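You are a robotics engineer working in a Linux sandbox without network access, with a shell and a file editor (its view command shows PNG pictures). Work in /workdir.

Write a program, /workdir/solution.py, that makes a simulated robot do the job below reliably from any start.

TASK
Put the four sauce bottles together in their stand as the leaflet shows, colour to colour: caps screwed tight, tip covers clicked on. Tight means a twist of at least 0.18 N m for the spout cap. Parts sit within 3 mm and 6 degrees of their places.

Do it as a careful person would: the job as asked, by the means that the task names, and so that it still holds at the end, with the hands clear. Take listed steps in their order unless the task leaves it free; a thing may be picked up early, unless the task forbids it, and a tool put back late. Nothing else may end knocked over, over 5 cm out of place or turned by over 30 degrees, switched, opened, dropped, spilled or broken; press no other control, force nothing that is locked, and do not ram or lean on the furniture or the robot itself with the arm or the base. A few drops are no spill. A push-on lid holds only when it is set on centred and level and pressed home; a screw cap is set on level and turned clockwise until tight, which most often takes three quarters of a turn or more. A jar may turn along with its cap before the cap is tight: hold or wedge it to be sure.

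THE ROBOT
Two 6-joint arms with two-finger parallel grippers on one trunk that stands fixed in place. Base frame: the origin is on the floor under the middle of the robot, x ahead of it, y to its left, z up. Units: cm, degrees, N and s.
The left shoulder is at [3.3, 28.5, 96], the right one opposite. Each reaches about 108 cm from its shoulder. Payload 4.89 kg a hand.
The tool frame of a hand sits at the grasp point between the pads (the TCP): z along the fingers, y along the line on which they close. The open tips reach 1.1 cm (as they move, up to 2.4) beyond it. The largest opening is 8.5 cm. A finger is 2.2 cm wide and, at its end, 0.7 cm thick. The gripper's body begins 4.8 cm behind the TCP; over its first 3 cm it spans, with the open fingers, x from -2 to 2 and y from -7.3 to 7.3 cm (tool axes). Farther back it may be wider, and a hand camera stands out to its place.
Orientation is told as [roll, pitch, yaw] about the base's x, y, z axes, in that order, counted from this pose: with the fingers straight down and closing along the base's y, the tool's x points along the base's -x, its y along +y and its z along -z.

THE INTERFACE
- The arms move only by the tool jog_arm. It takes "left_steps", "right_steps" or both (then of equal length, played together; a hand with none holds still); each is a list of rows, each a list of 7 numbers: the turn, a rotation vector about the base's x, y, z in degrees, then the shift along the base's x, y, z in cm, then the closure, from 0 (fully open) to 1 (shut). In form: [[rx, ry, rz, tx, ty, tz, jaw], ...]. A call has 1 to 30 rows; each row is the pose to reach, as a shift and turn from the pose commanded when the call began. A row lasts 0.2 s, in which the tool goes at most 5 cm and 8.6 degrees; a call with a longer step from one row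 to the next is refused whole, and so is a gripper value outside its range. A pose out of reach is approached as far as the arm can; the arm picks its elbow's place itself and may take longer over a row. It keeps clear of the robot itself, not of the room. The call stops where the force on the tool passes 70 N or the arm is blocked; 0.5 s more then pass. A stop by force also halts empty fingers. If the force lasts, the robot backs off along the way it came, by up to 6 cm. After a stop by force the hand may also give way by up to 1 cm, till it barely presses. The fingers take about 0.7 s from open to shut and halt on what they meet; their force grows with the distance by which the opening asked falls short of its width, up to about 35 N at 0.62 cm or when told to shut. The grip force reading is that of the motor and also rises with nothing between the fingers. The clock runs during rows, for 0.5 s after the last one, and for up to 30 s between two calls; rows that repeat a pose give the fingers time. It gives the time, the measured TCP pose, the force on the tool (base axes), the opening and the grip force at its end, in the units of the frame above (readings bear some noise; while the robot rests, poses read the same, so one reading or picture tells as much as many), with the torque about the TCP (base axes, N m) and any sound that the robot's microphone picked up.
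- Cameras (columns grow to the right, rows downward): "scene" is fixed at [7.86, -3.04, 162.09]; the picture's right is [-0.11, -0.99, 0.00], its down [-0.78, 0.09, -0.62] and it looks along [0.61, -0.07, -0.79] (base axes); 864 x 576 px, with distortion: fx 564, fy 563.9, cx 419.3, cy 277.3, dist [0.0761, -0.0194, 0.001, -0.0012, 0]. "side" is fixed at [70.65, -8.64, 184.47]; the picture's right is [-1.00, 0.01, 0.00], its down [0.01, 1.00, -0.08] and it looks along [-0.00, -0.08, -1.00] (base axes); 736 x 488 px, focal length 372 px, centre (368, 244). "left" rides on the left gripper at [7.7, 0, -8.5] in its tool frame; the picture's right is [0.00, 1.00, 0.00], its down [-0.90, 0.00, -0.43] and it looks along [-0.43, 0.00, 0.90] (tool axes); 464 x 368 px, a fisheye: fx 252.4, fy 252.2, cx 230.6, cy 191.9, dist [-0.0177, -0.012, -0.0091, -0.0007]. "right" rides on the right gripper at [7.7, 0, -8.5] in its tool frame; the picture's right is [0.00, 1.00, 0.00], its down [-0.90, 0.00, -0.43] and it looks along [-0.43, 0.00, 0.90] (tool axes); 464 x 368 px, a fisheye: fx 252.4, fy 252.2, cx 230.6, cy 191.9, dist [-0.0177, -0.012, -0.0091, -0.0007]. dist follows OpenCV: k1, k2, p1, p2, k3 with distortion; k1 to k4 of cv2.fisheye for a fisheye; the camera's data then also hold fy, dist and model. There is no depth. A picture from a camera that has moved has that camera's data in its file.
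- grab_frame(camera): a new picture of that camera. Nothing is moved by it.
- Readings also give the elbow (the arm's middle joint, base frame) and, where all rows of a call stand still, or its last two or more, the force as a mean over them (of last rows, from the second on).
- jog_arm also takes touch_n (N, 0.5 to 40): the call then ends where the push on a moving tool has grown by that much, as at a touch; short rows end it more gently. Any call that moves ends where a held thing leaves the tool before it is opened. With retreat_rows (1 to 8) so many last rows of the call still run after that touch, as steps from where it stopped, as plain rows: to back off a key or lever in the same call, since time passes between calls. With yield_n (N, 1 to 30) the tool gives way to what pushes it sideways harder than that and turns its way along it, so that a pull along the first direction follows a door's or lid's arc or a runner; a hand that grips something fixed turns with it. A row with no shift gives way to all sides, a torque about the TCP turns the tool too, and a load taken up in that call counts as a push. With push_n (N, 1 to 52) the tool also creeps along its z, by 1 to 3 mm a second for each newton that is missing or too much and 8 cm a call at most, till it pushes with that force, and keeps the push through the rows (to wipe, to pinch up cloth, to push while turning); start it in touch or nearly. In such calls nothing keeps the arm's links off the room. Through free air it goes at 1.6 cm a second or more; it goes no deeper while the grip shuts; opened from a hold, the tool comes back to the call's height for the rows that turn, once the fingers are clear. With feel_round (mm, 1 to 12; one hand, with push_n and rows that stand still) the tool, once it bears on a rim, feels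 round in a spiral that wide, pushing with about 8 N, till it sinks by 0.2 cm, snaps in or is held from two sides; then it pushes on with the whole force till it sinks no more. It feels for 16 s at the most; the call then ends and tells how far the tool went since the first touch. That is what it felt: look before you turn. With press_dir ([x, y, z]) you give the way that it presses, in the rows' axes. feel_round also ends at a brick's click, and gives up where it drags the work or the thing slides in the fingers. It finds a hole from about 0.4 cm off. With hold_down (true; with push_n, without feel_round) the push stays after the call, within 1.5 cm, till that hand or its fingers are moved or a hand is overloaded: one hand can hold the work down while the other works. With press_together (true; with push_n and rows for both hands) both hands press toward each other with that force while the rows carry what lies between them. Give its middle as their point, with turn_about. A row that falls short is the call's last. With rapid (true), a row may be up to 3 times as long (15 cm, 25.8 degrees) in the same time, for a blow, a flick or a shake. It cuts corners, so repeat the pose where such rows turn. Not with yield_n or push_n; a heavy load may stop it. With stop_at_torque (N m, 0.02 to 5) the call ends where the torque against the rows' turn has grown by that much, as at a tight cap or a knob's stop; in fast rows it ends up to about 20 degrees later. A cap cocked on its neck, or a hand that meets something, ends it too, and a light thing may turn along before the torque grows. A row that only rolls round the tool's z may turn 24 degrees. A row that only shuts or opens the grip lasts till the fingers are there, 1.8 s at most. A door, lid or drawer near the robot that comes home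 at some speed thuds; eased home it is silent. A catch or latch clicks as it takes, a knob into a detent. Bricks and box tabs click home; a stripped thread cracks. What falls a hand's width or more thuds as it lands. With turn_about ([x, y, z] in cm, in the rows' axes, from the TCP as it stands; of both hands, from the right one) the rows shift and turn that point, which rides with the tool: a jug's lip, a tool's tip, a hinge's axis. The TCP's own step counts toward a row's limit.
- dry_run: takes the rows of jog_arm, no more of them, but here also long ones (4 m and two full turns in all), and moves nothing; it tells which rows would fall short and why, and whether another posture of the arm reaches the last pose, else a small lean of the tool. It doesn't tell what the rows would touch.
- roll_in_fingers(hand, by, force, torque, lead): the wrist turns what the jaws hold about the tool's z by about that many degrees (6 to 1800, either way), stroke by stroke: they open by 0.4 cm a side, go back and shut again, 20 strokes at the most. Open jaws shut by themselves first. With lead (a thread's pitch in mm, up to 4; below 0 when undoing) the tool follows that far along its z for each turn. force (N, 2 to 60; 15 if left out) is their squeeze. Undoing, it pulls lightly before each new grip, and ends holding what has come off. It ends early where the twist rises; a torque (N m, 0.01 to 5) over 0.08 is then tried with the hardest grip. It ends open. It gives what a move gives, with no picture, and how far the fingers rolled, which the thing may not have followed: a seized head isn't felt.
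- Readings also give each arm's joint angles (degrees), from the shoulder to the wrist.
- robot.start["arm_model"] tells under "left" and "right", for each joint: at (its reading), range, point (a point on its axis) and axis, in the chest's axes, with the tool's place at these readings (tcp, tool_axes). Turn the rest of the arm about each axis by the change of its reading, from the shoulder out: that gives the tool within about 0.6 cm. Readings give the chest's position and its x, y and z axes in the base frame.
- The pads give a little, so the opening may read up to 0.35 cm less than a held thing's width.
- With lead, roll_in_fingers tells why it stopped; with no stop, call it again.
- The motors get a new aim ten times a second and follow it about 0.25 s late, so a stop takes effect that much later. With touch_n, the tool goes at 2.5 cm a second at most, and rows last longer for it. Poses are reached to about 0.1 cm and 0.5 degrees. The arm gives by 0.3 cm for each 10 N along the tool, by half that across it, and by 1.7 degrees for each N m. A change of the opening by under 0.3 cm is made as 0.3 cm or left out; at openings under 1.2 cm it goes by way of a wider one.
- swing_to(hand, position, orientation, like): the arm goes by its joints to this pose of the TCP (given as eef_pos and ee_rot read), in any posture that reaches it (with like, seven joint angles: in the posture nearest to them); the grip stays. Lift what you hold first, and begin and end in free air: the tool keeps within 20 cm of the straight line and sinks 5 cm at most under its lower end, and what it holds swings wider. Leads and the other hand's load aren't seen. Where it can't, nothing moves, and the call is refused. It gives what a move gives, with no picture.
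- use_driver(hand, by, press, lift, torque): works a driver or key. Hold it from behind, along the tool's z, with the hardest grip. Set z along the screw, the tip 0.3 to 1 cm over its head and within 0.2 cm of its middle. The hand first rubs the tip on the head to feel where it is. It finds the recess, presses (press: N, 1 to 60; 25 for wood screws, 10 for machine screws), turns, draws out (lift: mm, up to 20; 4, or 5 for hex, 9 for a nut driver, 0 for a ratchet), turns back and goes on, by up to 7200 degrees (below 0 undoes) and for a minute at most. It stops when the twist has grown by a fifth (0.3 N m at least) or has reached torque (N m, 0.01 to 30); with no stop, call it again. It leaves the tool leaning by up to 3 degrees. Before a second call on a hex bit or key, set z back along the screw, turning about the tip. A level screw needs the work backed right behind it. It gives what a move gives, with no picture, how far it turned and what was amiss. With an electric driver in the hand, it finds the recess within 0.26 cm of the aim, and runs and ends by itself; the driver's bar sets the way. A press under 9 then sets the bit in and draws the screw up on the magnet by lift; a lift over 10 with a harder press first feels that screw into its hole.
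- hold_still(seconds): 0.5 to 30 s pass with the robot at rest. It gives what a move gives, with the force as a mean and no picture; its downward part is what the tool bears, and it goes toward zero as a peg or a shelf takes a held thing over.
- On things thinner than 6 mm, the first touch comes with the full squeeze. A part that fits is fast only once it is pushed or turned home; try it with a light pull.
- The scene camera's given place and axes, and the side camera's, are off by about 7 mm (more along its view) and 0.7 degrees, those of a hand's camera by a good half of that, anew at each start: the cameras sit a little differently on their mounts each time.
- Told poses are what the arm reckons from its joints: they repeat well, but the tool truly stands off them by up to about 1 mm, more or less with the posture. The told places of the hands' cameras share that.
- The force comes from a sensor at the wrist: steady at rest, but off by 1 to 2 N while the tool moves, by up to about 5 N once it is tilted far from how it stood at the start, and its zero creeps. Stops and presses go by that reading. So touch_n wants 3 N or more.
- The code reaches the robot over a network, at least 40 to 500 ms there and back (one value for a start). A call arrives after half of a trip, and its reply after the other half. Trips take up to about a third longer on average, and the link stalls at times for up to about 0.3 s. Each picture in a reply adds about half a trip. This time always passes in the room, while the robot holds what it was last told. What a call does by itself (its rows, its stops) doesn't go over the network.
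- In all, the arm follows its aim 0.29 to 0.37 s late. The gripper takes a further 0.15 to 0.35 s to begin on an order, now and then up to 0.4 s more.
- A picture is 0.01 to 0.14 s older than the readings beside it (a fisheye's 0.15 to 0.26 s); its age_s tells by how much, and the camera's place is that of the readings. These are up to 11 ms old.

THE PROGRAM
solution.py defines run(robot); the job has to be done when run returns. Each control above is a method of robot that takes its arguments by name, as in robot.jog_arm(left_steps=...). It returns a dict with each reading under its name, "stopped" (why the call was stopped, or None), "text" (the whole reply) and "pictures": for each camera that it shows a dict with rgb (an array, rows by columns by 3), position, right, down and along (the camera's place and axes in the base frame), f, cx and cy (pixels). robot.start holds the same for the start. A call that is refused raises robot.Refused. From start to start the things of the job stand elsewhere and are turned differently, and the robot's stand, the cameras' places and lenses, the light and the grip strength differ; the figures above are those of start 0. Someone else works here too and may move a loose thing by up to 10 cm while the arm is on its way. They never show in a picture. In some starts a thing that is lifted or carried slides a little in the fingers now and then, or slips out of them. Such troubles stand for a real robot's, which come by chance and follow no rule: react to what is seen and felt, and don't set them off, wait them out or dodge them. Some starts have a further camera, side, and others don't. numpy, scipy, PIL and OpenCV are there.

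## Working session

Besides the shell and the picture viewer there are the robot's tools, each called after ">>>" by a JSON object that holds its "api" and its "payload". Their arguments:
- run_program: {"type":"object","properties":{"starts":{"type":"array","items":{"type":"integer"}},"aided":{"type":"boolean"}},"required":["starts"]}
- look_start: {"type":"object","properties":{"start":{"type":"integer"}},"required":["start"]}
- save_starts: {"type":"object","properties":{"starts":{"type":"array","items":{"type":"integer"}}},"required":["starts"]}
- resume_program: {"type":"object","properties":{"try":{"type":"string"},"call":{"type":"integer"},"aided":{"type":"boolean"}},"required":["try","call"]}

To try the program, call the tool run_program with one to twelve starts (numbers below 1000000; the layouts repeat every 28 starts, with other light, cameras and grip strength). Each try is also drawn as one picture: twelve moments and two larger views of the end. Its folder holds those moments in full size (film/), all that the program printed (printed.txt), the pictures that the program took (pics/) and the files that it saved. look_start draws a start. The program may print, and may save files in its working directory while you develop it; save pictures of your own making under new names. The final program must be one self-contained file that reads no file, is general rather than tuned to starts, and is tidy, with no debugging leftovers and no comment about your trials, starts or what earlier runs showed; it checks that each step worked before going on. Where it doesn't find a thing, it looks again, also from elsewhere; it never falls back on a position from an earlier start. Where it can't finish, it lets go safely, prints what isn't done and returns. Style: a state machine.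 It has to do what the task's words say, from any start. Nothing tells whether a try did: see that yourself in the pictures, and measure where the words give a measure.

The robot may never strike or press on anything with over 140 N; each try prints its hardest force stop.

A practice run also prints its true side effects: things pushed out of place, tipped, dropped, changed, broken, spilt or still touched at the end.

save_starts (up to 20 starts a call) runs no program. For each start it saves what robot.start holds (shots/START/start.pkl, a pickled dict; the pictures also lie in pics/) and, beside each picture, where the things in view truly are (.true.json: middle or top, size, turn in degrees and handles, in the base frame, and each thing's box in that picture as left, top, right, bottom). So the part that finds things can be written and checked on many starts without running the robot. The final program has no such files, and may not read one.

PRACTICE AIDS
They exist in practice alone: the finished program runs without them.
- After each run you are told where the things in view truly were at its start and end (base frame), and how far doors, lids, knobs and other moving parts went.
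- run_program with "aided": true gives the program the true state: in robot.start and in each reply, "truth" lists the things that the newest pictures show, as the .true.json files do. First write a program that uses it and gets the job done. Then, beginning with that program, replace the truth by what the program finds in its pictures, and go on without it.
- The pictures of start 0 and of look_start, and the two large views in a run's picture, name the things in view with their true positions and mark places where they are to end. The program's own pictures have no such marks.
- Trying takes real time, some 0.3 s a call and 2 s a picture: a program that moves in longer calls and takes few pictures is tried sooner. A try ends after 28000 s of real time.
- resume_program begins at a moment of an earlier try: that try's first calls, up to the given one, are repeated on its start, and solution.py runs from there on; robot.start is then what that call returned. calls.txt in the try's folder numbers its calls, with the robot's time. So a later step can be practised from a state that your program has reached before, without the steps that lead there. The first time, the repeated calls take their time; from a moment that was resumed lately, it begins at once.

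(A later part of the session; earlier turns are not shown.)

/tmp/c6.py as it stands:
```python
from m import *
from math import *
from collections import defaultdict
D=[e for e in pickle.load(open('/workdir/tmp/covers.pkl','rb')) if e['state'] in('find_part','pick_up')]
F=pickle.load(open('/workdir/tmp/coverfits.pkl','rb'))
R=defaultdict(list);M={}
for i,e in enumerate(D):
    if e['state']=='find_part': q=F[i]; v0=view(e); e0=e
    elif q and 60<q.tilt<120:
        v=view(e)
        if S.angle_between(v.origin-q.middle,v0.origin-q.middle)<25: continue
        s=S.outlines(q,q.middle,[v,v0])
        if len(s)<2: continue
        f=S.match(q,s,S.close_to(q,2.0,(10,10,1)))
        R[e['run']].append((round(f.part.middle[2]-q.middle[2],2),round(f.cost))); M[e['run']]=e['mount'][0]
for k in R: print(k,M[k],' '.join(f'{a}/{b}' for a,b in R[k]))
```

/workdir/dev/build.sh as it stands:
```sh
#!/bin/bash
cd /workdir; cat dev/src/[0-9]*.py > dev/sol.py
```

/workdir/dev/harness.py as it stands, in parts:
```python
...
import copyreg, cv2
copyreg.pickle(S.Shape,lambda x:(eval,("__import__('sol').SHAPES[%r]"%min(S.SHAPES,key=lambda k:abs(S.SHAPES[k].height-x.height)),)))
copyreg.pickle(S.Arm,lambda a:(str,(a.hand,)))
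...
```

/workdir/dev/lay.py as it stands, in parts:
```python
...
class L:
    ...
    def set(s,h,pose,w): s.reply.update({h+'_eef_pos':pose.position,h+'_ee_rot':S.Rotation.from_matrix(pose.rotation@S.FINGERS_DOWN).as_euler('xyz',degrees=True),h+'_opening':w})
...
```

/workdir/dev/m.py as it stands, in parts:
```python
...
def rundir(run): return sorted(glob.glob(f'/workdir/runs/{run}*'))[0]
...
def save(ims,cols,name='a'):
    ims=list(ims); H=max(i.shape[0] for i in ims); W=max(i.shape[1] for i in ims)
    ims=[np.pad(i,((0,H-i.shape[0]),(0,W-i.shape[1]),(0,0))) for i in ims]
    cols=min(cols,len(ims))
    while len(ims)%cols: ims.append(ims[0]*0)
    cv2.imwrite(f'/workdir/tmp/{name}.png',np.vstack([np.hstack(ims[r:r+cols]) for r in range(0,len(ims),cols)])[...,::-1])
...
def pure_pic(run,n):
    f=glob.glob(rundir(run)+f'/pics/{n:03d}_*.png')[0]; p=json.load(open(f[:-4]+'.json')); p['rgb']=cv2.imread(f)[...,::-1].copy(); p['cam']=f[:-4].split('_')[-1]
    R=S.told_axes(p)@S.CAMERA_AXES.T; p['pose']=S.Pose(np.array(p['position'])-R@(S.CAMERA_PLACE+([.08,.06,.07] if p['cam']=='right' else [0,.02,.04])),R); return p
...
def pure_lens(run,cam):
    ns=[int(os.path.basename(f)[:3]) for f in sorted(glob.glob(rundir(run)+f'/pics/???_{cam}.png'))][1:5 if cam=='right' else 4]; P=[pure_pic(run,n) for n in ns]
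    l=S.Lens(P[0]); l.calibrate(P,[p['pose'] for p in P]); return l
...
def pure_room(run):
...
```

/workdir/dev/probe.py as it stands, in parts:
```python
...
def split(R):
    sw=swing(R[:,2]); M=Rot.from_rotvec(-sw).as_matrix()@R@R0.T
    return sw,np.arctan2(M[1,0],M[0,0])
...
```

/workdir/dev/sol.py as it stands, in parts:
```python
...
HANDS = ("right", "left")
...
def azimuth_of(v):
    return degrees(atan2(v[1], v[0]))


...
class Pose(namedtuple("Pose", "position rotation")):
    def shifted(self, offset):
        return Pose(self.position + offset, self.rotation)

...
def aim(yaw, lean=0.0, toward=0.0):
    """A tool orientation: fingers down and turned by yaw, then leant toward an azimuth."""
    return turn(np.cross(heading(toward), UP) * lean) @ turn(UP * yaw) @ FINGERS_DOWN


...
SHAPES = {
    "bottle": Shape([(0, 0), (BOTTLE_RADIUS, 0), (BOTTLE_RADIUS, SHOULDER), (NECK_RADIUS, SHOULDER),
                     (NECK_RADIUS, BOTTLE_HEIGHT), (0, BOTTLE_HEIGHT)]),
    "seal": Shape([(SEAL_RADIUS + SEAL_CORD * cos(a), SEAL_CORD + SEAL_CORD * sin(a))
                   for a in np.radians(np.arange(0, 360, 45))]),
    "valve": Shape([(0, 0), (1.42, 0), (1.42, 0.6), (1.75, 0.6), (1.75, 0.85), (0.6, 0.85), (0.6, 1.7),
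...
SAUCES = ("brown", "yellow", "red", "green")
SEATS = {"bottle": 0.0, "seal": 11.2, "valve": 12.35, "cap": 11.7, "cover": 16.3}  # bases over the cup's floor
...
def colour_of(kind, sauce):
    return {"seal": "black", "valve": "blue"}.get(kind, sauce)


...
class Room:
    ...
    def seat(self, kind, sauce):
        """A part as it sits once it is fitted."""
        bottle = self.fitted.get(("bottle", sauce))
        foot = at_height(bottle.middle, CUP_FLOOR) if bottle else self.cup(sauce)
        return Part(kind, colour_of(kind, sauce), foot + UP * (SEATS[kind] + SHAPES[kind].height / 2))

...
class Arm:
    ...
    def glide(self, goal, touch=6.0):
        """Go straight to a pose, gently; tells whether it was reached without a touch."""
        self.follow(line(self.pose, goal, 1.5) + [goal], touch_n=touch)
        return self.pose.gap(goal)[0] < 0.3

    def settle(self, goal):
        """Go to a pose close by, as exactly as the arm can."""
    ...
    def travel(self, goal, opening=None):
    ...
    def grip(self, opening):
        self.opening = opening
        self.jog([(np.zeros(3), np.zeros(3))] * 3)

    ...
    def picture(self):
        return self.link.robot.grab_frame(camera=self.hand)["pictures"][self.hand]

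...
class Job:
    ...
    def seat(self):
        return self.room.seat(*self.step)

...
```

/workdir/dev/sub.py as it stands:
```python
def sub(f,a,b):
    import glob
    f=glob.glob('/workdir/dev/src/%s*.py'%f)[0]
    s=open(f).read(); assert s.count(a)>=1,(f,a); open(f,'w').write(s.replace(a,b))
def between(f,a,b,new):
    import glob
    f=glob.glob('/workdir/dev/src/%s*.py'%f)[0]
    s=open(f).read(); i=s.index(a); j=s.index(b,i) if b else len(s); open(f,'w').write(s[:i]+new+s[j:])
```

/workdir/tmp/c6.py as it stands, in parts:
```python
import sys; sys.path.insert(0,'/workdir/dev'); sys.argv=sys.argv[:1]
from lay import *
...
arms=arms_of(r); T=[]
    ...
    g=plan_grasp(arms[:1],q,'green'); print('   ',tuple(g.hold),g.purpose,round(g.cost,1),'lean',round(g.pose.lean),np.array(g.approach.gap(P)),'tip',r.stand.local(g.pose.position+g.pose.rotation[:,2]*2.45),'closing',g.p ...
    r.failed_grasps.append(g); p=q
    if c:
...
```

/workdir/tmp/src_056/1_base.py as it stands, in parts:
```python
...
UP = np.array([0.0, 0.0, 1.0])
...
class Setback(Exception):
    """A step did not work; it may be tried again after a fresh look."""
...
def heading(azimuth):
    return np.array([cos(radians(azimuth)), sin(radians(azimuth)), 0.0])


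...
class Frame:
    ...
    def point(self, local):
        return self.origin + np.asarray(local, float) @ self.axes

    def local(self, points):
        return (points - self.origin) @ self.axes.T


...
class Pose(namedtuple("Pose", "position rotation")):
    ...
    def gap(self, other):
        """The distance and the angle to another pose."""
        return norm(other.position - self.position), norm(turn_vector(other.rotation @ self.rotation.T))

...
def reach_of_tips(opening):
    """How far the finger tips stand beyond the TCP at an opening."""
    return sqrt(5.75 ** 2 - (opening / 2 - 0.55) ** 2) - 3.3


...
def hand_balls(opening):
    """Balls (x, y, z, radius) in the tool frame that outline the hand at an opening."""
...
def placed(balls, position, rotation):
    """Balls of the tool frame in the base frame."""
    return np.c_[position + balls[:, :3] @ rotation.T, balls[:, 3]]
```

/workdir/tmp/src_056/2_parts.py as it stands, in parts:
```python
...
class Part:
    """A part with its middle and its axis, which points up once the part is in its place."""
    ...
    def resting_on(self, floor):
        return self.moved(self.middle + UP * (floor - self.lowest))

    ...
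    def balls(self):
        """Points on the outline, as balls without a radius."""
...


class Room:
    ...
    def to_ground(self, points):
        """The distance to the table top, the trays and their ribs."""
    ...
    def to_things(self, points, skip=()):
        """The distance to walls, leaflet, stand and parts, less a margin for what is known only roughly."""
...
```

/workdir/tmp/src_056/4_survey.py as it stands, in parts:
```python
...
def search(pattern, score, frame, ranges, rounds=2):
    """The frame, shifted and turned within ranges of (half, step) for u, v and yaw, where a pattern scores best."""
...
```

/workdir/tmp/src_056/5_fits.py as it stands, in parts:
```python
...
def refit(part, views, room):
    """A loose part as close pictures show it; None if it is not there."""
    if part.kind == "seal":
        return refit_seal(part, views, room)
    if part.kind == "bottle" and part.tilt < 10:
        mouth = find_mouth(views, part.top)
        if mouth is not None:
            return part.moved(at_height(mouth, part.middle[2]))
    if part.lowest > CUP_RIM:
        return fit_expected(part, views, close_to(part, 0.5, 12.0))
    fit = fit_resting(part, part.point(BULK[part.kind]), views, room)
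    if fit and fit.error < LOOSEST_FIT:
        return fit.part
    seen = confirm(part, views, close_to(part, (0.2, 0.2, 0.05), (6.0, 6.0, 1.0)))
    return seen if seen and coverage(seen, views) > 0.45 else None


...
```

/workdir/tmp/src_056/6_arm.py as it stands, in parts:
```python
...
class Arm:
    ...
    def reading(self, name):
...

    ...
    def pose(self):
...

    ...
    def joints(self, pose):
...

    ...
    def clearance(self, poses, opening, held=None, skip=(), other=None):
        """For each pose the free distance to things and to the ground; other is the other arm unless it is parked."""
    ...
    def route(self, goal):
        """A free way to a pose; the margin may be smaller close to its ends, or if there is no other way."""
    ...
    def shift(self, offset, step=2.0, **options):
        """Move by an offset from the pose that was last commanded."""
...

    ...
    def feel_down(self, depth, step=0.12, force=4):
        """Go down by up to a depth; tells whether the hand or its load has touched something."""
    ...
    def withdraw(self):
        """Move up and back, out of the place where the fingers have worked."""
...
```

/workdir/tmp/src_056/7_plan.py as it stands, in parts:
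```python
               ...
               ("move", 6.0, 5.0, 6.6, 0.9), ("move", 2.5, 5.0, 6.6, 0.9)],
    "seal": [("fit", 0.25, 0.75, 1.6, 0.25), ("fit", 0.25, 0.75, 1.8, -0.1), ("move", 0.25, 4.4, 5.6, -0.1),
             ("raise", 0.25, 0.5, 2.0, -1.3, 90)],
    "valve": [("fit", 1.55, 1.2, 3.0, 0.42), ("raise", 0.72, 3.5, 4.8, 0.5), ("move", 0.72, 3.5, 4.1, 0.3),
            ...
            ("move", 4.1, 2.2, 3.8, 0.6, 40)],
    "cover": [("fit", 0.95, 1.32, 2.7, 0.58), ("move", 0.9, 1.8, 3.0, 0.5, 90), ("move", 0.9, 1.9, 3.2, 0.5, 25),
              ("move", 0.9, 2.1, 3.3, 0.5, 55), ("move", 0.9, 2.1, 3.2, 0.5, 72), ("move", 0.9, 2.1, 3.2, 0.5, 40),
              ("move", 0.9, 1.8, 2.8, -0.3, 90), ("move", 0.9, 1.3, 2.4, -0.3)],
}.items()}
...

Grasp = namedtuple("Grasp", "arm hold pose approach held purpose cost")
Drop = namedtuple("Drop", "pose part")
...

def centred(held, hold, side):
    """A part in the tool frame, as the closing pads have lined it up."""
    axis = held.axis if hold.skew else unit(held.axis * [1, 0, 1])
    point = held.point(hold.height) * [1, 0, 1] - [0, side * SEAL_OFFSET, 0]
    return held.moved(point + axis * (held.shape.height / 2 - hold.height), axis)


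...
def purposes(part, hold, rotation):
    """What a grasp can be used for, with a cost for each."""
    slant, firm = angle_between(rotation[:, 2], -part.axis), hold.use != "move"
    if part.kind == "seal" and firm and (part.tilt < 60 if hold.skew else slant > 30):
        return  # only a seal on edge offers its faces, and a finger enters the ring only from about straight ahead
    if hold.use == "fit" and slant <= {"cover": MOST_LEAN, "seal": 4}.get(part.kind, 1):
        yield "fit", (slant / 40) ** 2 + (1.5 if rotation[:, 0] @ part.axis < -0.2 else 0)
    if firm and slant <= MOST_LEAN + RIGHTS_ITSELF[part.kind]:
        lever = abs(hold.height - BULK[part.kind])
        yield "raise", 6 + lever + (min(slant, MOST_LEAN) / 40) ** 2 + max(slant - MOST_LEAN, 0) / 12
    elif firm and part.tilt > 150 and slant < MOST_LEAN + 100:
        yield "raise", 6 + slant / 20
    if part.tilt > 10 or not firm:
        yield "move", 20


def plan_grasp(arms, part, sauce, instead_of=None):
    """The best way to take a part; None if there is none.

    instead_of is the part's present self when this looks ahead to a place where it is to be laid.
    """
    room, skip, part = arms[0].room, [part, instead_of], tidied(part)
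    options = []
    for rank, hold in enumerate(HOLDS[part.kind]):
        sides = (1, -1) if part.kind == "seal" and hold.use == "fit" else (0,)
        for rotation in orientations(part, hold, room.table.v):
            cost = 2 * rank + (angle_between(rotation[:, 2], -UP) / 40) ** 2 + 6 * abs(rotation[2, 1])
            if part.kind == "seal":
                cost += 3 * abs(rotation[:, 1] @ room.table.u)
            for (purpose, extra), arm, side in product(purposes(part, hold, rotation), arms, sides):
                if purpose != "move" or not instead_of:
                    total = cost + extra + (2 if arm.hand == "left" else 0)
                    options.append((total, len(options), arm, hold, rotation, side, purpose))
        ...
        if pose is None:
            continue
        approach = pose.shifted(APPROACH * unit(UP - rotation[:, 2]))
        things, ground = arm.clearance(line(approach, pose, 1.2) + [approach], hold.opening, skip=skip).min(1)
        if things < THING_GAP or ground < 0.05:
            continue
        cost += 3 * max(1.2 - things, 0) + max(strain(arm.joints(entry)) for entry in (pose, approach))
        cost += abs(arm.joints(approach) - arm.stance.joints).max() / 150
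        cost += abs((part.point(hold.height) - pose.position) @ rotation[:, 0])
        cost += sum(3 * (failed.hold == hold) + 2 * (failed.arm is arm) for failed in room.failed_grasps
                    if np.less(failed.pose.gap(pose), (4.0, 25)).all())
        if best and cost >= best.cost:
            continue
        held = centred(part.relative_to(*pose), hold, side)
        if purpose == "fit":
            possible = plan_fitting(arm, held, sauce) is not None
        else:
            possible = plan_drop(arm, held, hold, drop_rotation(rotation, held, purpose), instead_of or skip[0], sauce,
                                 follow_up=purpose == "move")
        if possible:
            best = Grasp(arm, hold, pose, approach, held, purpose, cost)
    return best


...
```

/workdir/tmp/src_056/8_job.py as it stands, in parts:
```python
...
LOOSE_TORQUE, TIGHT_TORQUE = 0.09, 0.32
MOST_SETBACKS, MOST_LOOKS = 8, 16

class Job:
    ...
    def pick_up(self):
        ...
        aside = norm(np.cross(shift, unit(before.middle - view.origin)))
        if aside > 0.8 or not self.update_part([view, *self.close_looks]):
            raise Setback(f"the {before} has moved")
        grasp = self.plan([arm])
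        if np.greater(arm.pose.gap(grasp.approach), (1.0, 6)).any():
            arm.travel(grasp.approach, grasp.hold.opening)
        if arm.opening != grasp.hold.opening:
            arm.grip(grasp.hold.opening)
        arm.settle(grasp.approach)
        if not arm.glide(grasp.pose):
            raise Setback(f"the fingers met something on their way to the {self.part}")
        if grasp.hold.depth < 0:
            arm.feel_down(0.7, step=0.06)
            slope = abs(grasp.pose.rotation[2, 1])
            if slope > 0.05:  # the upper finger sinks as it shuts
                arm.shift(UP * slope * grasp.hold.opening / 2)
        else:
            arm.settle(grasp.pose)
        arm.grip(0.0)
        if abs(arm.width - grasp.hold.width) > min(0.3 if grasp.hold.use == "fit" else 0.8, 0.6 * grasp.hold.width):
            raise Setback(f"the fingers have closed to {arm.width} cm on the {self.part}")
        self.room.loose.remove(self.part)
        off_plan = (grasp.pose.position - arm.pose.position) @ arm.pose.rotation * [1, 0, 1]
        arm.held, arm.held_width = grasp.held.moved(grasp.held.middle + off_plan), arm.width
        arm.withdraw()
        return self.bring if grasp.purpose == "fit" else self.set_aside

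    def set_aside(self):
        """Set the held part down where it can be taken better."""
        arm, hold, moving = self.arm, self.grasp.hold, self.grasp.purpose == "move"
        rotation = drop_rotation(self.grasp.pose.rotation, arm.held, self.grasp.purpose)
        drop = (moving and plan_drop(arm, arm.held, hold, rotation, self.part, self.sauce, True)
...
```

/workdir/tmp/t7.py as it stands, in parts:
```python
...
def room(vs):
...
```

```bash
cd /workdir/dev; cat > /workdir/tmp/e3.py <<'E'
import sys; sys.path.insert(0,'/workdir/dev')
from sub import *
sub('7_','''    "seal": [("fit", 0.25, 0.75, 1.6, 0.25), ("fit", 0.25, 0.75, 1.8, -0.1), ("move", 0.25, 4.4, 5.6, -0.1),
             ("raise", 0.25, 0.5, 2.0, -1.3, 90)],''','''    "seal": [("fit", 0.25, 0.75, 1.6, 0.25), ("fit", 0.25, 0.75, 1.8, -0.1), ("raise", 0.25, 0.7, 1.8, -0.1),
             ("move", 0.25, 4.4, 5.6, -0.1), ("raise", 0.25, 0.5, 2.0, -1.3, 90)],''')
sub('7_','''    "cover": [("fit", 0.95, 1.32, 2.7, 0.58), ("move", 0.9, 1.8, 3.0, 0.5, 90), ("move", 0.9, 1.9, 3.2, 0.5, 25),
              ("move", 0.9, 2.1, 3.3, 0.5, 55), ("move", 0.9, 2.1, 3.2, 0.5, 72), ("move", 0.9, 2.1, 3.2, 0.5, 40),
              ("move", 0.9, 1.8, 2.8, -0.3, 90), ("move", 0.9, 1.3, 2.4, -0.3)],''','''    "cover": [("fit", 0.95, 1.32, 2.7, 0.58), ("move", 0.9, 1.8, 3.0, 0.5, 90), ("move", 0.9, 1.32, 2.0, 0.4),
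              ("move", 0.9, 1.9, 3.2, 0.5, 25), ("move", 0.9, 2.1, 3.3, 0.5, 55), ("move", 0.9, 2.1, 3.2, 0.5, 72),
              ("move", 0.9, 2.1, 3.2, 0.5, 40), ("move", 0.9, 1.8, 2.8, -0.3, 90), ("move", 0.9, 1.3, 2.2, -0.3)],''')
sub('7_','Grasp = namedtuple("Grasp", "arm hold pose approach held purpose cost")','Grasp = namedtuple("Grasp", "arm hold pose approach leeway held purpose cost")')
sub('7_','''def centred(held, hold, side):''','''def leeway_under(pose, hold, room, skip):
    """How far fingers that feel their way can go down from a pose and still shut on nothing but the part."""
    openings = np.linspace(hold.width, hold.opening, 4).round(1)
    fingers = placed(np.vstack([hand_balls(opening) for opening in openings]), *pose)
    depths = np.arange(0, 0.41 if hold.use == "fit" else 0.71, 0.05)
    points = fingers[:, :3] - UP * depths[:, None, None]
    free = (np.minimum(room.to_ground(points), room.to_things(points, skip)) - fingers[:, 3]).min(1)
    return depths[np.minimum.accumulate(free) > -0.02].max(initial=0)


def centred(held, hold, side):''')
sub('7_','''    if hold.use == "fit" and slant <=''','''    if part.kind == "seal" and hold.use == "fit" and part.tilt > 1:
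        return
    if hold.use == "fit" and slant <=''')
sub('7_','''if part.kind == "seal" and hold.use == "fit" else (0,)''','''if part.kind == "seal" and hold.use != "move" and not hold.skew else (0,)''')
sub('7_','''            if part.kind == "seal":
                cost += 3''','''            if part.kind == "seal" and hold.use == "fit":
                cost += 3''')
sub('7_','''        cost += abs((part.point(hold.height) - pose.position) @ rotation[:, 0])
        cost += sum(3 * (failed.hold == hold) + 2 * (failed.arm is arm) for failed in room.failed_grasps
                    if np.less(failed.pose.gap(pose), (4.0, 25)).all())
''','''        off_middle, _, along = (part.point(hold.height) - pose.position) @ rotation
        cost, leeway = cost + abs(off_middle), 0.0
        if hold.depth < 0:
            leeway = leeway_under(pose, hold, room, skip)
            cost += 20 * max(along + 0.25 - reach_of_tips(hold.width) + leeway * rotation[2, 2], 0)
        for failed in room.failed_grasps:
            distance, angle = failed.pose.gap(pose)
            cost += (distance < 4) * (3 * (failed.hold == hold) + 2 * (failed.arm is arm)) / (1 if angle < 25 else 3)
''')
sub('7_','best = Grasp(arm, hold, pose, approach, held, purpose, cost)','best = Grasp(arm, hold, pose, approach, leeway, held, purpose, cost)')
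sub('8_','''            arm.feel_down(0.7, step=0.06)
            slope = abs(grasp.pose.rotation[2, 1])
            if slope > 0.05:  # the upper finger sinks as it shuts
                arm.shift(UP * slope * grasp.hold.opening / 2)
''','''            arm.feel_down(arm.pose.position[2] - grasp.pose.position[2] + grasp.leeway + 0.15, step=0.06)
''')
E
./py /workdir/tmp/e3.py; ./build.sh; sed -i 's/^    r.failed_grasps.append(g); p=q/    r.failed_grasps.append(g); p=q; print("    leeway",g.leeway)\n    try: arms[0].opening=g.hold.opening; arms[0].route(g.approach)\n    except Setback as e: print("    !!",e)/' /workdir/tmp/c6.py; ./py /workdir/tmp/c6.py; ./py /workdir/tmp/c5.py | tail -11
```

```text
truth [3.42 5.94 0.9 ]
273 stereo [4.06 6.76 0.78] [-0.21 -0.15  0.97] 15
   all [4.19 7.   0.62] [-0.07  0.17  0.98] 10
    ('raise', 0.25, 0.7, 1.8, -0.1, 0) raise 13.6 lean 15 [  2.83 122.92] tip [6.04 7.3  0.8 ] closing [0.99 0.14 0.05] fwd [ 0.08 -0.25 -0.96]
    leeway 0.45
287 stereo [3.1  6.59 1.44] [-0.03  0.58  0.82] 35
   all [3.19 6.35 0.96] [0.05 0.34 0.94] 20
    ('raise', 0.25, 0.7, 1.8, -0.1, 0) raise 13.7 lean 15 [ 0.33 10.14] tip [1.34 6.64 1.05] closing [ 0.99 -0.14  0.  ] fwd [-0.04 -0.26 -0.97]
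    leeway 0.7000000000000001
299 stereo [3.26 6.01 1.11] [-0.21  0.36  0.91] 25
   all [3.28 6.01 0.94] [-0.11  0.32  0.94] 20
    ('raise', 0.25, 0.7, 1.8, -0.1, 0) raise 16.7 lean 15 [ 3.35 29.74] tip [5.04 6.66 1.03] closing [-0.94 -0.34 -0.  ] fwd [ 0.09 -0.24 -0.97]
    leeway 0.45
313 stereo [3.6  5.98 1.13] [0.09 0.24 0.97] 15
    ('raise', 0.25, 0.7, 1.8, -0.1, 0) raise 17.9 lean 18 [ 7.04 43.77] tip [1.91 5.27 1.56] closing [ 0.9   0.39 -0.18] fwd [-0.06 -0.31 -0.95]
    leeway 0.55
321 stereo [3.54 6.01 1.27] [0.01 0.27 0.96] 16
    ('raise', 0.25, 0.7, 1.8, -0.1, 0) raise 18.2 lean 16 [13.33 59.13] tip [1.75 6.6  1.23] closing [-0.95  0.3  -0.07] fwd [-0.01 -0.27 -0.96]
    leeway 0.65
327 stereo [3.58 6.   1.2 ] [0.03 0.27 0.96] 16
   all [3.54 6.01 1.09] [-0.02  0.25  0.97] 15
    ('raise', 0.25, 0.7, 1.8, -0.1, 0) raise 22.8 lean 14 [ 0.53 35.15] tip [2.89 7.74 0.72] closing [-0.34  0.91 -0.25] fwd [ 0.09 -0.23 -0.97]
    leeway 0.35000000000000003
342 stereo [3.46 5.88 1.24] [0.06 0.29 0.95] 17
   all [3.47 5.95 1.05] [0.1  0.38 0.92] 23
    ('raise', 0.25, 0.7, 1.8, -0.1, 0) raise 25.8 lean 19 [  3.56 148.79] tip [5.11 5.   1.41] closing [-0.72  0.66 -0.2 ] fwd [-0.04 -0.32 -0.95]
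    leeway 0.35000000000000003
    !! the right arm has no free way
355 stereo [3.32 5.93 1.15] [-0.19  0.39  0.9 ] 26
    ('raise', 0.25, 0.7, 1.8, -0.1, 0) raise 27.3 lean 13 [14.2  81.81] tip [4.42 7.42 0.83] closing [ 0.58  0.79 -0.22] fwd [-0.13 -0.18 -0.98]
    leeway 0.5
[ 91.06 -47.73  73.26] [ 0.67  0.74 -0.  ] [-13.46  -9.08   1.26] [14.94 11.72]
Hold(use='move', height=0.9, width=1.3, opening=2.2, depth=-0.3, skew=0) move 40.71806423191016 15.000000000561958 (np.float64(1.5192032272176361), np.float64(91.94941102011764)) [ 91.07 -46.66  75.92]
[[-12.76  -7.87   1.29]
 [-12.83  -7.2    1.11]
 [-12.57  -9.99   1.86]
 [-12.51 -10.66   2.04]]
[[-12.73  -8.31   1.38]
 [-12.79  -7.64   1.2 ]
 [-12.61  -9.56   1.72]
 [-12.55 -10.23   1.9 ]]
[53.45  8.03  3.39] (np.float64(26.356936629764665), np.float64(160.00000000000003))
```

```bash
cd /workdir/dev; cat > mkjob.py <<'E'
"mkjob.py run call kind sauces_done: job pickle for resuming a pure run"
from m import *
from sol import *
import copyreg
copyreg.pickle(S.Shape,lambda x:(eval,("__import__('sol').SHAPES[%r]"%min(S.SHAPES,key=lambda k:abs(S.SHAPES[k].height-x.height)),)))
run,call,kind,n=sys.argv[1],int(sys.argv[2]),sys.argv[3],int(sys.argv[4])
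r=pure_room(run); K=list(SEATS)
for k in K[:K.index(kind)+1]:
    for s in r.order[:n if k==kind else 4]:
        r.fitted[k,s]=r.seat(k,s); r.loose.remove([p for p in r.loose if (p.kind,p.colour)==(k,colour_of(k,s))][0])
os.makedirs(rundir(run)+'/log',exist_ok=True)
pickle.dump(dict(room=r,tight=set(SAUCES) if kind=='cover' else set(),arms=[(pure_lens(run,h),6.0) for h in HANDS]),open(rundir(run)+f'/log/job{call:04d}.pkl','wb'))
print([str(p) for p in r.loose])
E
./py mkjob.py 057_start94 621 cover 2; cat > hk_rim.py <<'E'
arm=job.arms[0]; link=job.link; robot=link.robot
f,h=room.trays[0]
rot=S.aim(S.azimuth_of(np.array([0.67,0.74,0]))-90+180*FLIP)
pose=S.Pose(np.array([91.06,-47.73,76.08]),rot)
def show(t):
    r=link.reply; print(t,r['right_eef_pos'],'tip z %.2f'%(r['right_eef_pos'][2]-S.reach_of_tips(r['right_opening'])),'w',r['right_opening'],'F',r['right_wrist_force'],r['stopped'])
arm.travel(pose.shifted(S.UP*4.5),2.8); arm.settle(pose.shifted(S.UP*4.5))
# height of the rim
p=pose.shifted(f.v*6+f.u*0.5); arm.settle(p.shifted(S.UP*4.5)); arm.settle(p.shifted(S.UP*.3)); arm.feel_down(1.0,step=0.04); show('rim'); arm.shift(S.UP*4.5)
for d in DEPTHS:
    arm.settle(pose.shifted(S.UP*4.5)); arm.picture(); arm.glide(pose); arm.feel_down(d,step=0.06); show('feel %.2f'%d)
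    arm.grip(0.0); show('grip'); z=arm.pose.position[2]; arm.shift(S.UP*LIFT); show('up'); arm.picture()
    arm.feel_down(LIFT,step=0.3); arm.grip(2.8); arm.shift(S.UP*4.5)
raise SystemExit
E
cat > /workdir/solution.py <<'E'
import sys; sys.path.insert(0,'/workdir/dev')
import harness
def run(robot):
    try: harness.run(robot,resume=('057_start94',621),hook="FLIP=0;LIFT=4.5;DEPTHS=(0.7,)\n"+open('/workdir/dev/hk_rim.py').read())
    except SystemExit: pass
E
./py - <<'E'
import sys; sys.path.insert(0,'/workdir/dev')
from m import *
print(pure_pic('057_start94',686)['pose'].rotation, S.aim(S.azimuth_of(np.array([0.67,0.74,0]))-90))
E
```

```text
['red cover', 'green cover']
[[-0.73  0.69  0.  ]
 [ 0.69  0.73 -0.  ]
 [-0.    0.   -1.  ]] [[-0.74  0.67  0.  ]
 [ 0.67  0.74  0.  ]
 [ 0.    0.   -1.  ]]
```

>>> {"api": "resume_program", "payload": {"try": "057_start94", "call": 621}}

```text
start 94: the program ran to its end; ended at 1427 s after 15 calls; force stops 0; side effects: none; picture: runs/059_start94/film.png
truly, at the start (base frame, cm): bottle stand middle [73.0, -14.1, 74.4], turned -45.0 degrees; chocolate bottle middle [54.0, 10.7, 79.1], turned -45.0 degrees; neck seal middle [45.1, 8.9, 73.6], turned -45.0 degrees; drip valve middle [72.3, -39.4, 73.0], turned 29.0 degrees; caramel bottle middle [40.0, -4.7, 78.5], turned -28.0 degrees; neck seal middle [51.5, 2.5, 73.6], turned -45.0 degrees; drip valve middle [94.4, -32.6, 73.6], turned -47.0 degrees; berry bottle middle [57.1, -15.1, 78.5], turned 46.0 degrees; neck seal middle [43.7, 1.1, 73.6], turned -45.0 degrees; drip valve middle [88.3, -33.5, 73.6], turned -47.0 degrees; mint bottle middle [76.1, 0.9, 78.5], turned 67.0 degrees; neck seal middle [50.8, -5.2, 73.6], turned -45.0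 degrees; drip valve middle [95.0, -56.4, 73.0], turned -139.0 degrees; spout cap middle [103.6, -24.1, 75.3], turned -47.0 degrees; tip cover middle [77.7, -43.6, 72.7], turned -13.0 degrees; spout cap middle [84.2, -8.0, 74.2], turned -74.0 degrees
truly, at the end (base frame, cm): bottle stand middle [73.0, -14.1, 74.4], turned -45.0 degrees; chocolate bottle middle [66.1, -5.9, 79.5], turned -153.0 degrees; neck seal middle [66.2, -6.0, 84.4], turned -79.0 degrees; drip valve middle [71.2, -10.9, 86.3], turned -41.0 degrees; caramel bottle middle [71.2, -11.0, 79.5], turned -127.0 degrees; neck seal middle [81.3, -21.0, 84.4], turned -80.0 degrees; drip valve middle [76.1, -16.1, 86.3], turned -124.0 degrees; berry bottle middle [76.1, -16.0, 79.5], turned -62.0 degrees; neck seal middle [76.1, -16.1, 84.4], turned -77.0 degrees; drip valve middle [66.1, -6.0, 86.3], turned -125.0 degrees; mint bottle middle [81.2, -21.0, 79.5], turned -45.0 degrees; neck seal middle [71.3, -11.0, 84.4], turned -69.0 degrees; drip valve middle [81.2, -21.1, 86.3], turned 142.0 degrees; spout cap middle [66.1, -5.9, 87.4], turned 167.0 degrees; tip cover middle [66.1, -5.9, 90.2], turned -169.0 degrees; spout cap middle [71.2, -11.0, 87.4], turned 48.0 degrees
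rim [87.41, -42.94, 75.87] tip z 73.48 w 2.76 F [0.5, 0.0, 0.4] stopped in row 20 (right hand): the force on the tool changed by as much as was asked; the commanded pose now lies on the row's line, as far along as the tool got
feel 0.70 [91.1, -47.79, 75.4] tip z 73.01 w 2.76 F [0.4, -0.2, -0.4] None
grip [91.12, -47.83, 75.44] tip z 73.01 w 2.16 F [1.7, -1.8, -0.2] None
up [91.08, -47.73, 79.77] tip z 77.34 w 2.16 F [1.5, 1.5, -4.3] None
```

```bash
cd /workdir/dev; ls ../runs/059_start94/pics
```

```text
688_right.json
688_right.png
693_right.json
693_right.png
```

```bash
cd /workdir; sed -i 's/DEPTHS=(0.7,)/DEPTHS=(0.3,0.2,0.1)/' solution.py; sed -i '/^p=pose.shifted/d' dev/hk_rim.py
```

```text
(no output)
```

>>> {"api": "resume_program", "payload": {"try": "057_start94", "call": 621}}

```text
start 94: the program ran to its end; ended at 1445 s after 30 calls; force stops 0; side effects: none; picture: runs/060_start94/film.png
truly, at the start (base frame, cm): bottle stand middle [73.0, -14.1, 74.4], turned -45.0 degrees; chocolate bottle middle [54.0, 10.7, 79.1], turned -45.0 degrees; neck seal middle [45.1, 8.9, 73.6], turned -45.0 degrees; drip valve middle [72.3, -39.4, 73.0], turned 29.0 degrees; caramel bottle middle [40.0, -4.7, 78.5], turned -28.0 degrees; neck seal middle [51.5, 2.5, 73.6], turned -45.0 degrees; drip valve middle [94.4, -32.6, 73.6], turned -47.0 degrees; berry bottle middle [57.1, -15.1, 78.5], turned 46.0 degrees; neck seal middle [43.7, 1.1, 73.6], turned -45.0 degrees; drip valve middle [88.3, -33.5, 73.6], turned -47.0 degrees; mint bottle middle [76.1, 0.9, 78.5], turned 67.0 degrees; neck seal middle [50.8, -5.2, 73.6], turned -45.0 degrees; drip valve middle [95.0, -56.4, 73.0], turned -139.0 degrees; spout cap middle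 [103.6, -24.1, 75.3], turned -47.0 degrees; tip cover middle [77.7, -43.6, 72.7], turned -13.0 degrees; spout cap middle [84.2, -8.0, 74.2], turned -74.0 degrees
truly, at the end (base frame, cm): bottle stand middle [73.0, -14.1, 74.4], turned -45.0 degrees; chocolate bottle middle [66.1, -5.9, 79.5], turned -153.0 degrees; neck seal middle [66.2, -6.0, 84.4], turned -79.0 degrees; caramel bottle middle [71.2, -11.0, 79.5], turned -127.0 degrees; neck seal middle [81.3, -21.0, 84.4], turned -80.0 degrees; berry bottle middle [76.1, -16.0, 79.5], turned -62.0 degrees; neck seal middle [76.1, -16.1, 84.4], turned -77.0 degrees; mint bottle middle [81.2, -21.0, 79.5], turned -45.0 degrees; neck seal middle [71.3, -11.0, 84.4], turned -69.0 degrees; spout cap middle [66.1, -5.9, 87.4], turned 167.0 degrees; tip cover middle [66.1, -5.9, 90.2], turned -169.0 degrees; spout cap middle [71.2, -11.0, 87.4], turned 48.0 degrees; tip cover middle [71.2, -11.0, 90.2], turned -57.0 degrees; spout cap middle [76.1, -16.0, 87.4], turned 129.0 degrees; tip cover middle [91.1, -47.7, 73.3], turned 138.0 degrees; spout cap middle [81.2, -21.0, 87.4], turned 157.0 degrees
feel 0.30 [91.02, -47.76, 75.81] tip z 73.42 w 2.76 F [1.0, 0.1, -0.5] None
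grip [91.06, -47.79, 75.95] tip z 73.51 w 1.8 F [-1.2, -0.2, 2.3] None
up [91.0, -47.76, 80.26] tip z 77.82 w 1.8 F [0.5, 0.2, -1.6] None
feel 0.20 [91.11, -47.66, 75.87] tip z 73.48 w 2.81 F [0.5, 0.0, -0.5] None
grip [91.11, -47.69, 75.96] tip z 73.52 w 1.8 F [0.2, 1.5, 1.7] None
up [91.07, -47.71, 80.35] tip z 77.91 w 1.8 F [0.5, 0.3, -1.8] None
feel 0.10 [91.07, -47.71, 75.94] tip z 73.55 w 2.81 F [0.8, 0.6, -0.4] None
grip [91.07, -47.71, 75.94] tip z 73.50 w 1.8 F [0.6, 0.4, -0.6] None
up [91.03, -47.69, 80.49] tip z 78.05 w 1.8 F [1.7, -0.1, -1.0] None
```

```bash
cd /workdir/dev; ./py - <<'E'
import sys; sys.path.insert(0,'/workdir/dev')
from m import *
save([cv2.resize(cv2.imread(f)[...,::-1],None,fx=.8,fy=.8) for r in('059','060') for f in sorted(glob.glob(f'/workdir/runs/{r}_start94/pics/*.png'))],4)
E
```

```text
(no output)
```

View /workdir/tmp/a.png

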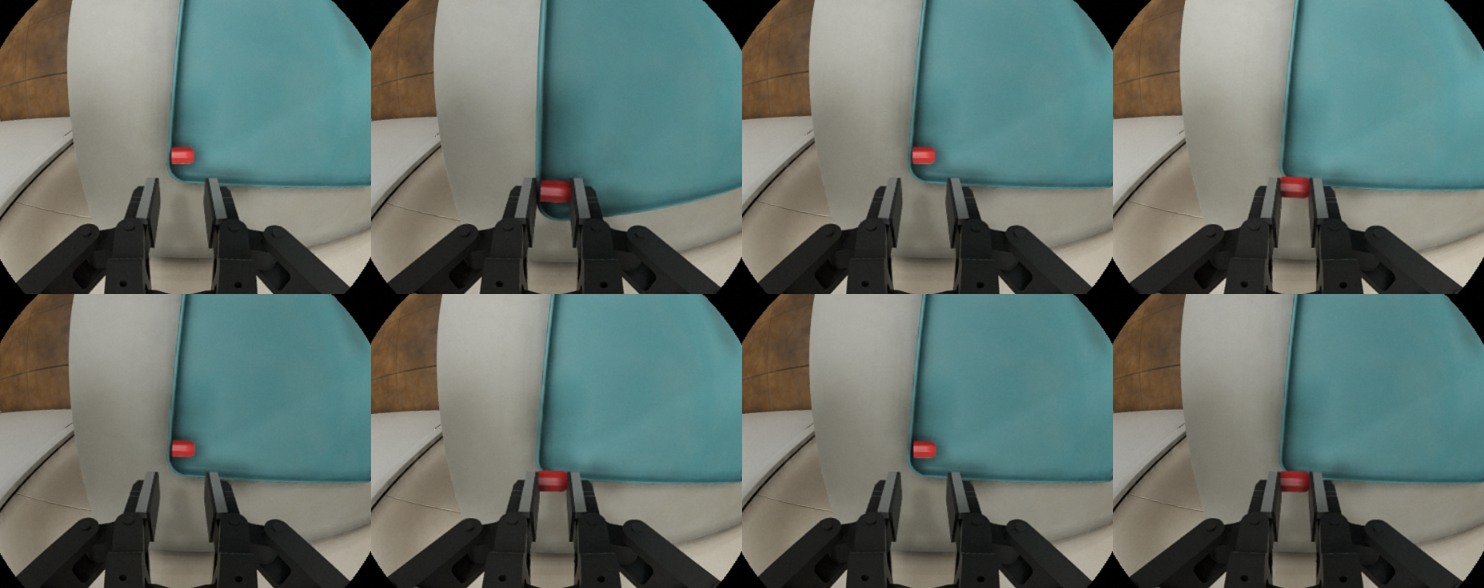

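```bash
cd /workdir/dev; ./py - <<'E'
import glob,re,numpy as np
D={}
for f in glob.glob('/workdir/runs/*/trace.txt'):
    L=[l for l in open(f) if ' -> ' in l]
    for i in range(3,len(L)-1):
        if L[i].split()[1]=='pick_up' and L[i+1].split()[1] in('bring','set_aside'):
            F=lambda l:np.array(eval(re.search(r' F (\[.*?\])',l).group(1)))
            w=float(re.search(r' w ([\d.]+)',L[i]).group(1))
            D.setdefault(round(w*2)/2,[]).append(F(L[i])[2]-F(L[i-2])[2])
for k,v in sorted(D.items()): print(k,len(v),np.round(np.percentile(v,[0,2,50,98,100]),1))
E
```

```text
0.5 11 [-2.1 -2.1 -0.8 -0.3 -0.3]
1.0 231 [-2.  -1.9 -0.7  0.1  0.6]
1.5 107 [-1.9 -1.6 -0.6  0.2  0.4]
2.0 13 [-1.9 -1.9 -0.7  0.2  0.3]
2.5 1 [-0.4 -0.4 -0.4 -0.4 -0.4]
3.0 7 [-2.  -1.9 -1.3 -0.9 -0.9]
3.5 144 [-2.2 -1.8 -0.8  0.3  1.2]
4.5 158 [-2.3 -1.6 -0.7  0.1  0.4]
5.0 1 [-0.9 -0.9 -0.9 -0.9 -0.9]
```

```bash
cd /workdir/dev; cat > /workdir/tmp/e4.py <<'E'
import sys; sys.path.insert(0,'/workdir/dev')
from sub import *
sub('7_','''            cost += 20 * max(along + 0.25 - reach_of_tips(hold.width) + leeway * rotation[2, 2], 0)
''','''            depth = reach_of_tips(hold.width) - along - leeway * rotation[2, 2]
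            cost += 0 if hold.skew else 20 * max(0.25 - depth, 0)  # a round side needs pads past its middle
''')
sub('8_','''        arm.settle(grasp.approach)
''','''        arm.settle(grasp.approach)
        idle_force = arm.reading("wrist_force")
''')
sub('8_','''        arm.withdraw()
        return self.bring if grasp.purpose''','''        arm.withdraw()
        if (idle_force - arm.reading("wrist_force"))[2] > MOST_WEIGHT:
            arm.held = None
            self.room.loose.append(self.part)
            arm.glide(grasp.pose.shifted(-UP * grasp.leeway))
            raise Setback(f"something heavy has come up with the {self.part}")
        return self.bring if grasp.purpose''')
sub('8_','MOST_SETBACKS, MOST_LOOKS = 8, 16','MOST_WEIGHT = 3.0  # of a part, with the drift of the force reading\nMOST_SETBACKS, MOST_LOOKS = 13, 26')
E
./py /workdir/tmp/e4.py; ./build.sh; cat >> /workdir/tmp/c6.py <<'E'
print('------ routes')
import itertools
arm=arms[0]; q=Part('seal','black',[79.6,-5.4,72.95],UP+0.35*r.stand.v); r.failed_grasps=[]; r.loose.append(q)
for i in range(14):
    arm.link.set('right',pure_pic(run,(316,323,358)[i%3])['pose'],6.0)
    g=plan_grasp(arms[:1],q,'green'); r.failed_grasps+= [g]*2; arm.opening=g.hold.opening; txt=''
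    for w in (6.0,g.hold.opening):
        arm.link.set('right',arm.pose,w)
        try: arm.route(g.approach); txt+=' ok'
        except Setback as e: txt+=' NO'
    print(round(g.cost),tuple(g.hold),txt,arm.clearance([g.approach.shifted(UP*k) for k in (0,2,4,6,8,10)],6.0)[0],arm.clearance([g.approach.shifted(UP*k) for k in (0,2,4,6,8,10)],1.8)[0])
E
./py /workdir/tmp/c6.py | sed -n '/------/,$p'
```

```text
------ routes
14 ('raise', 0.25, 0.7, 1.8, -0.1, 0)  ok ok [1.42 1.42 1.42 1.78 2.59 3.96] [2.09 2.19 2.19 2.19 2.91 3.54]
20 ('raise', 0.25, 0.7, 1.8, -0.1, 0)  ok ok [-inf -inf -inf -inf -inf -inf] [-inf -inf -inf -inf -inf -inf]
24 ('raise', 0.25, 0.7, 1.8, -0.1, 0)  ok ok [0.23 0.98 0.98 1.58 2.36 4.26] [1.08 1.08 1.08 1.11 1.93 3.35]
29 ('raise', 0.25, 0.7, 1.8, -0.1, 0)  ok ok [0.43 0.91 0.91 1.23 2.06 3.55] [1.59 1.94 2.36 2.36 3.16 3.84]
33 ('raise', 0.25, 0.7, 1.8, -0.1, 0)  ok ok [1.3  1.3  1.3  1.58 2.4  3.74] [2.41 2.61 2.61 2.62 3.44 4.06]
38 ('raise', 0.25, 0.7, 1.8, -0.1, 0)  ok ok [1.42 1.42 1.42 1.78 2.59 3.96] [2.09 2.19 2.19 2.19 2.91 3.54]
42 ('move', 0.25, 4.4, 5.6, -0.1, 0)  ok ok [2.37 2.37 2.37 2.38 3.2  3.98] [1.88 2.04 2.04 2.04 2.75 3.32]
44 ('move', 0.25, 4.4, 5.6, -0.1, 0)  ok ok [-inf -inf -inf -inf -inf -inf] [-inf -inf -inf -inf -inf -inf]
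46 ('raise', 0.25, 0.7, 1.8, -0.1, 0)  ok ok [0.23 0.98 0.98 1.58 2.36 4.26] [1.08 1.08 1.08 1.11 1.93 3.35]
51 ('move', 0.25, 4.4, 5.6, -0.1, 0)  ok ok [-inf -inf -inf -inf -inf -inf] [-inf -inf -inf -inf -inf -inf]
53 ('raise', 0.25, 0.7, 1.8, -0.1, 0)  ok ok [0.43 0.91 0.91 1.23 2.06 3.55] [1.59 1.94 2.36 2.36 3.16 3.84]
57 ('raise', 0.25, 0.7, 1.8, -0.1, 0)  ok ok [-inf -inf -inf -inf -inf -inf] [-inf -inf -inf -inf -inf -inf]
59 ('move', 0.25, 4.4, 5.6, -0.1, 0)  ok ok [0.45 0.9  0.9  1.09 1.9  3.66] [1.02 1.38 1.45 1.5  2.33 3.08]
61 ('raise', 0.25, 0.7, 1.8, -0.1, 0)  ok ok [1.3  1.3  1.3  1.58 2.4  3.74] [2.41 2.61 2.61 2.62 3.44 4.06]
```

```bash
cd /workdir/dev; sed -i "/^print('------ routes')/,\$d" /workdir/tmp/c6.py; cat >> /workdir/tmp/c6.py <<'E'
print('------ routes')
arm=arms[0]; rng=np.random.default_rng(0); n=0
for i in range(60):
    kind=('seal','cover','valve')[i%3]; az=rng.random()*360
    q=Part(kind,colour_of(kind,'green'),r.stand.point([rng.uniform(-12,12),rng.choice([7.4,-7.4,8.5]),0]),UP if kind!='cover' else heading(az)).resting_on(72)
    if r.to_things(q.balls()[:,:3]).min()<0: continue
    r.failed_grasps=[]; r.loose.append(q)
    arm.link.set('right',pure_pic(run,(316,323,358)[i%3])['pose'],6.0)
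    g=plan_grasp(arms[:1],q,'green'); txt=''
    if g:
        arm.opening=g.hold.opening; n+=1
        for w in (6.0,g.hold.opening):
            arm.link.set('right',arm.pose,w)
            try: arm.route(g.approach); txt+=' ok'
            except Setback as e: txt+=' NO'
        if 'NO' in txt: print(kind,round(g.cost),tuple(g.hold),txt,round(g.pose.lean),arm.joints(g.approach).round(),arm.clearance([g.approach.shifted(UP*k) for k in (0,2,4,6,8,10)],g.hold.opening)[0])
    else: print(kind,'no grasp',r.stand.local(q.middle))
    r.loose.remove(q)
print(n)
E
sed -i 's/print("    !!",e)/print("    !!",e,arms[0].joints(g.approach),arms[0].joints(P),[arms[0].clearance([g.approach.shifted(UP*k)],1.8)[0,0].round(1) for k in range(0,14,2)],[arms[0].clearance([P.shifted(UP*k)],1.8)[0,0].round(1) for k in range(0,14,2)])/' /workdir/tmp/c6.py; timeout 500 ./py /workdir/tmp/c6.py | sed -n '/!!/p;/------/,$p'
```

```text
    !! the right arm has no free way [18.04 75.63 15.02 73.13 96.58 17.6 ] [ 19.46  69.33  28.45  83.34  93.22 167.47] [np.float64(1.3), np.float64(-inf), np.float64(-inf), np.float64(-inf), np.float64(-inf), np.float64(-inf), np.float64(-inf)] [np.float64(2.1), np.float64(2.3), np.float64(2.3), np.float64(2.3), np.float64(3.0), np.float64(3.5), np.float64(-inf)]
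------ routes
52
```

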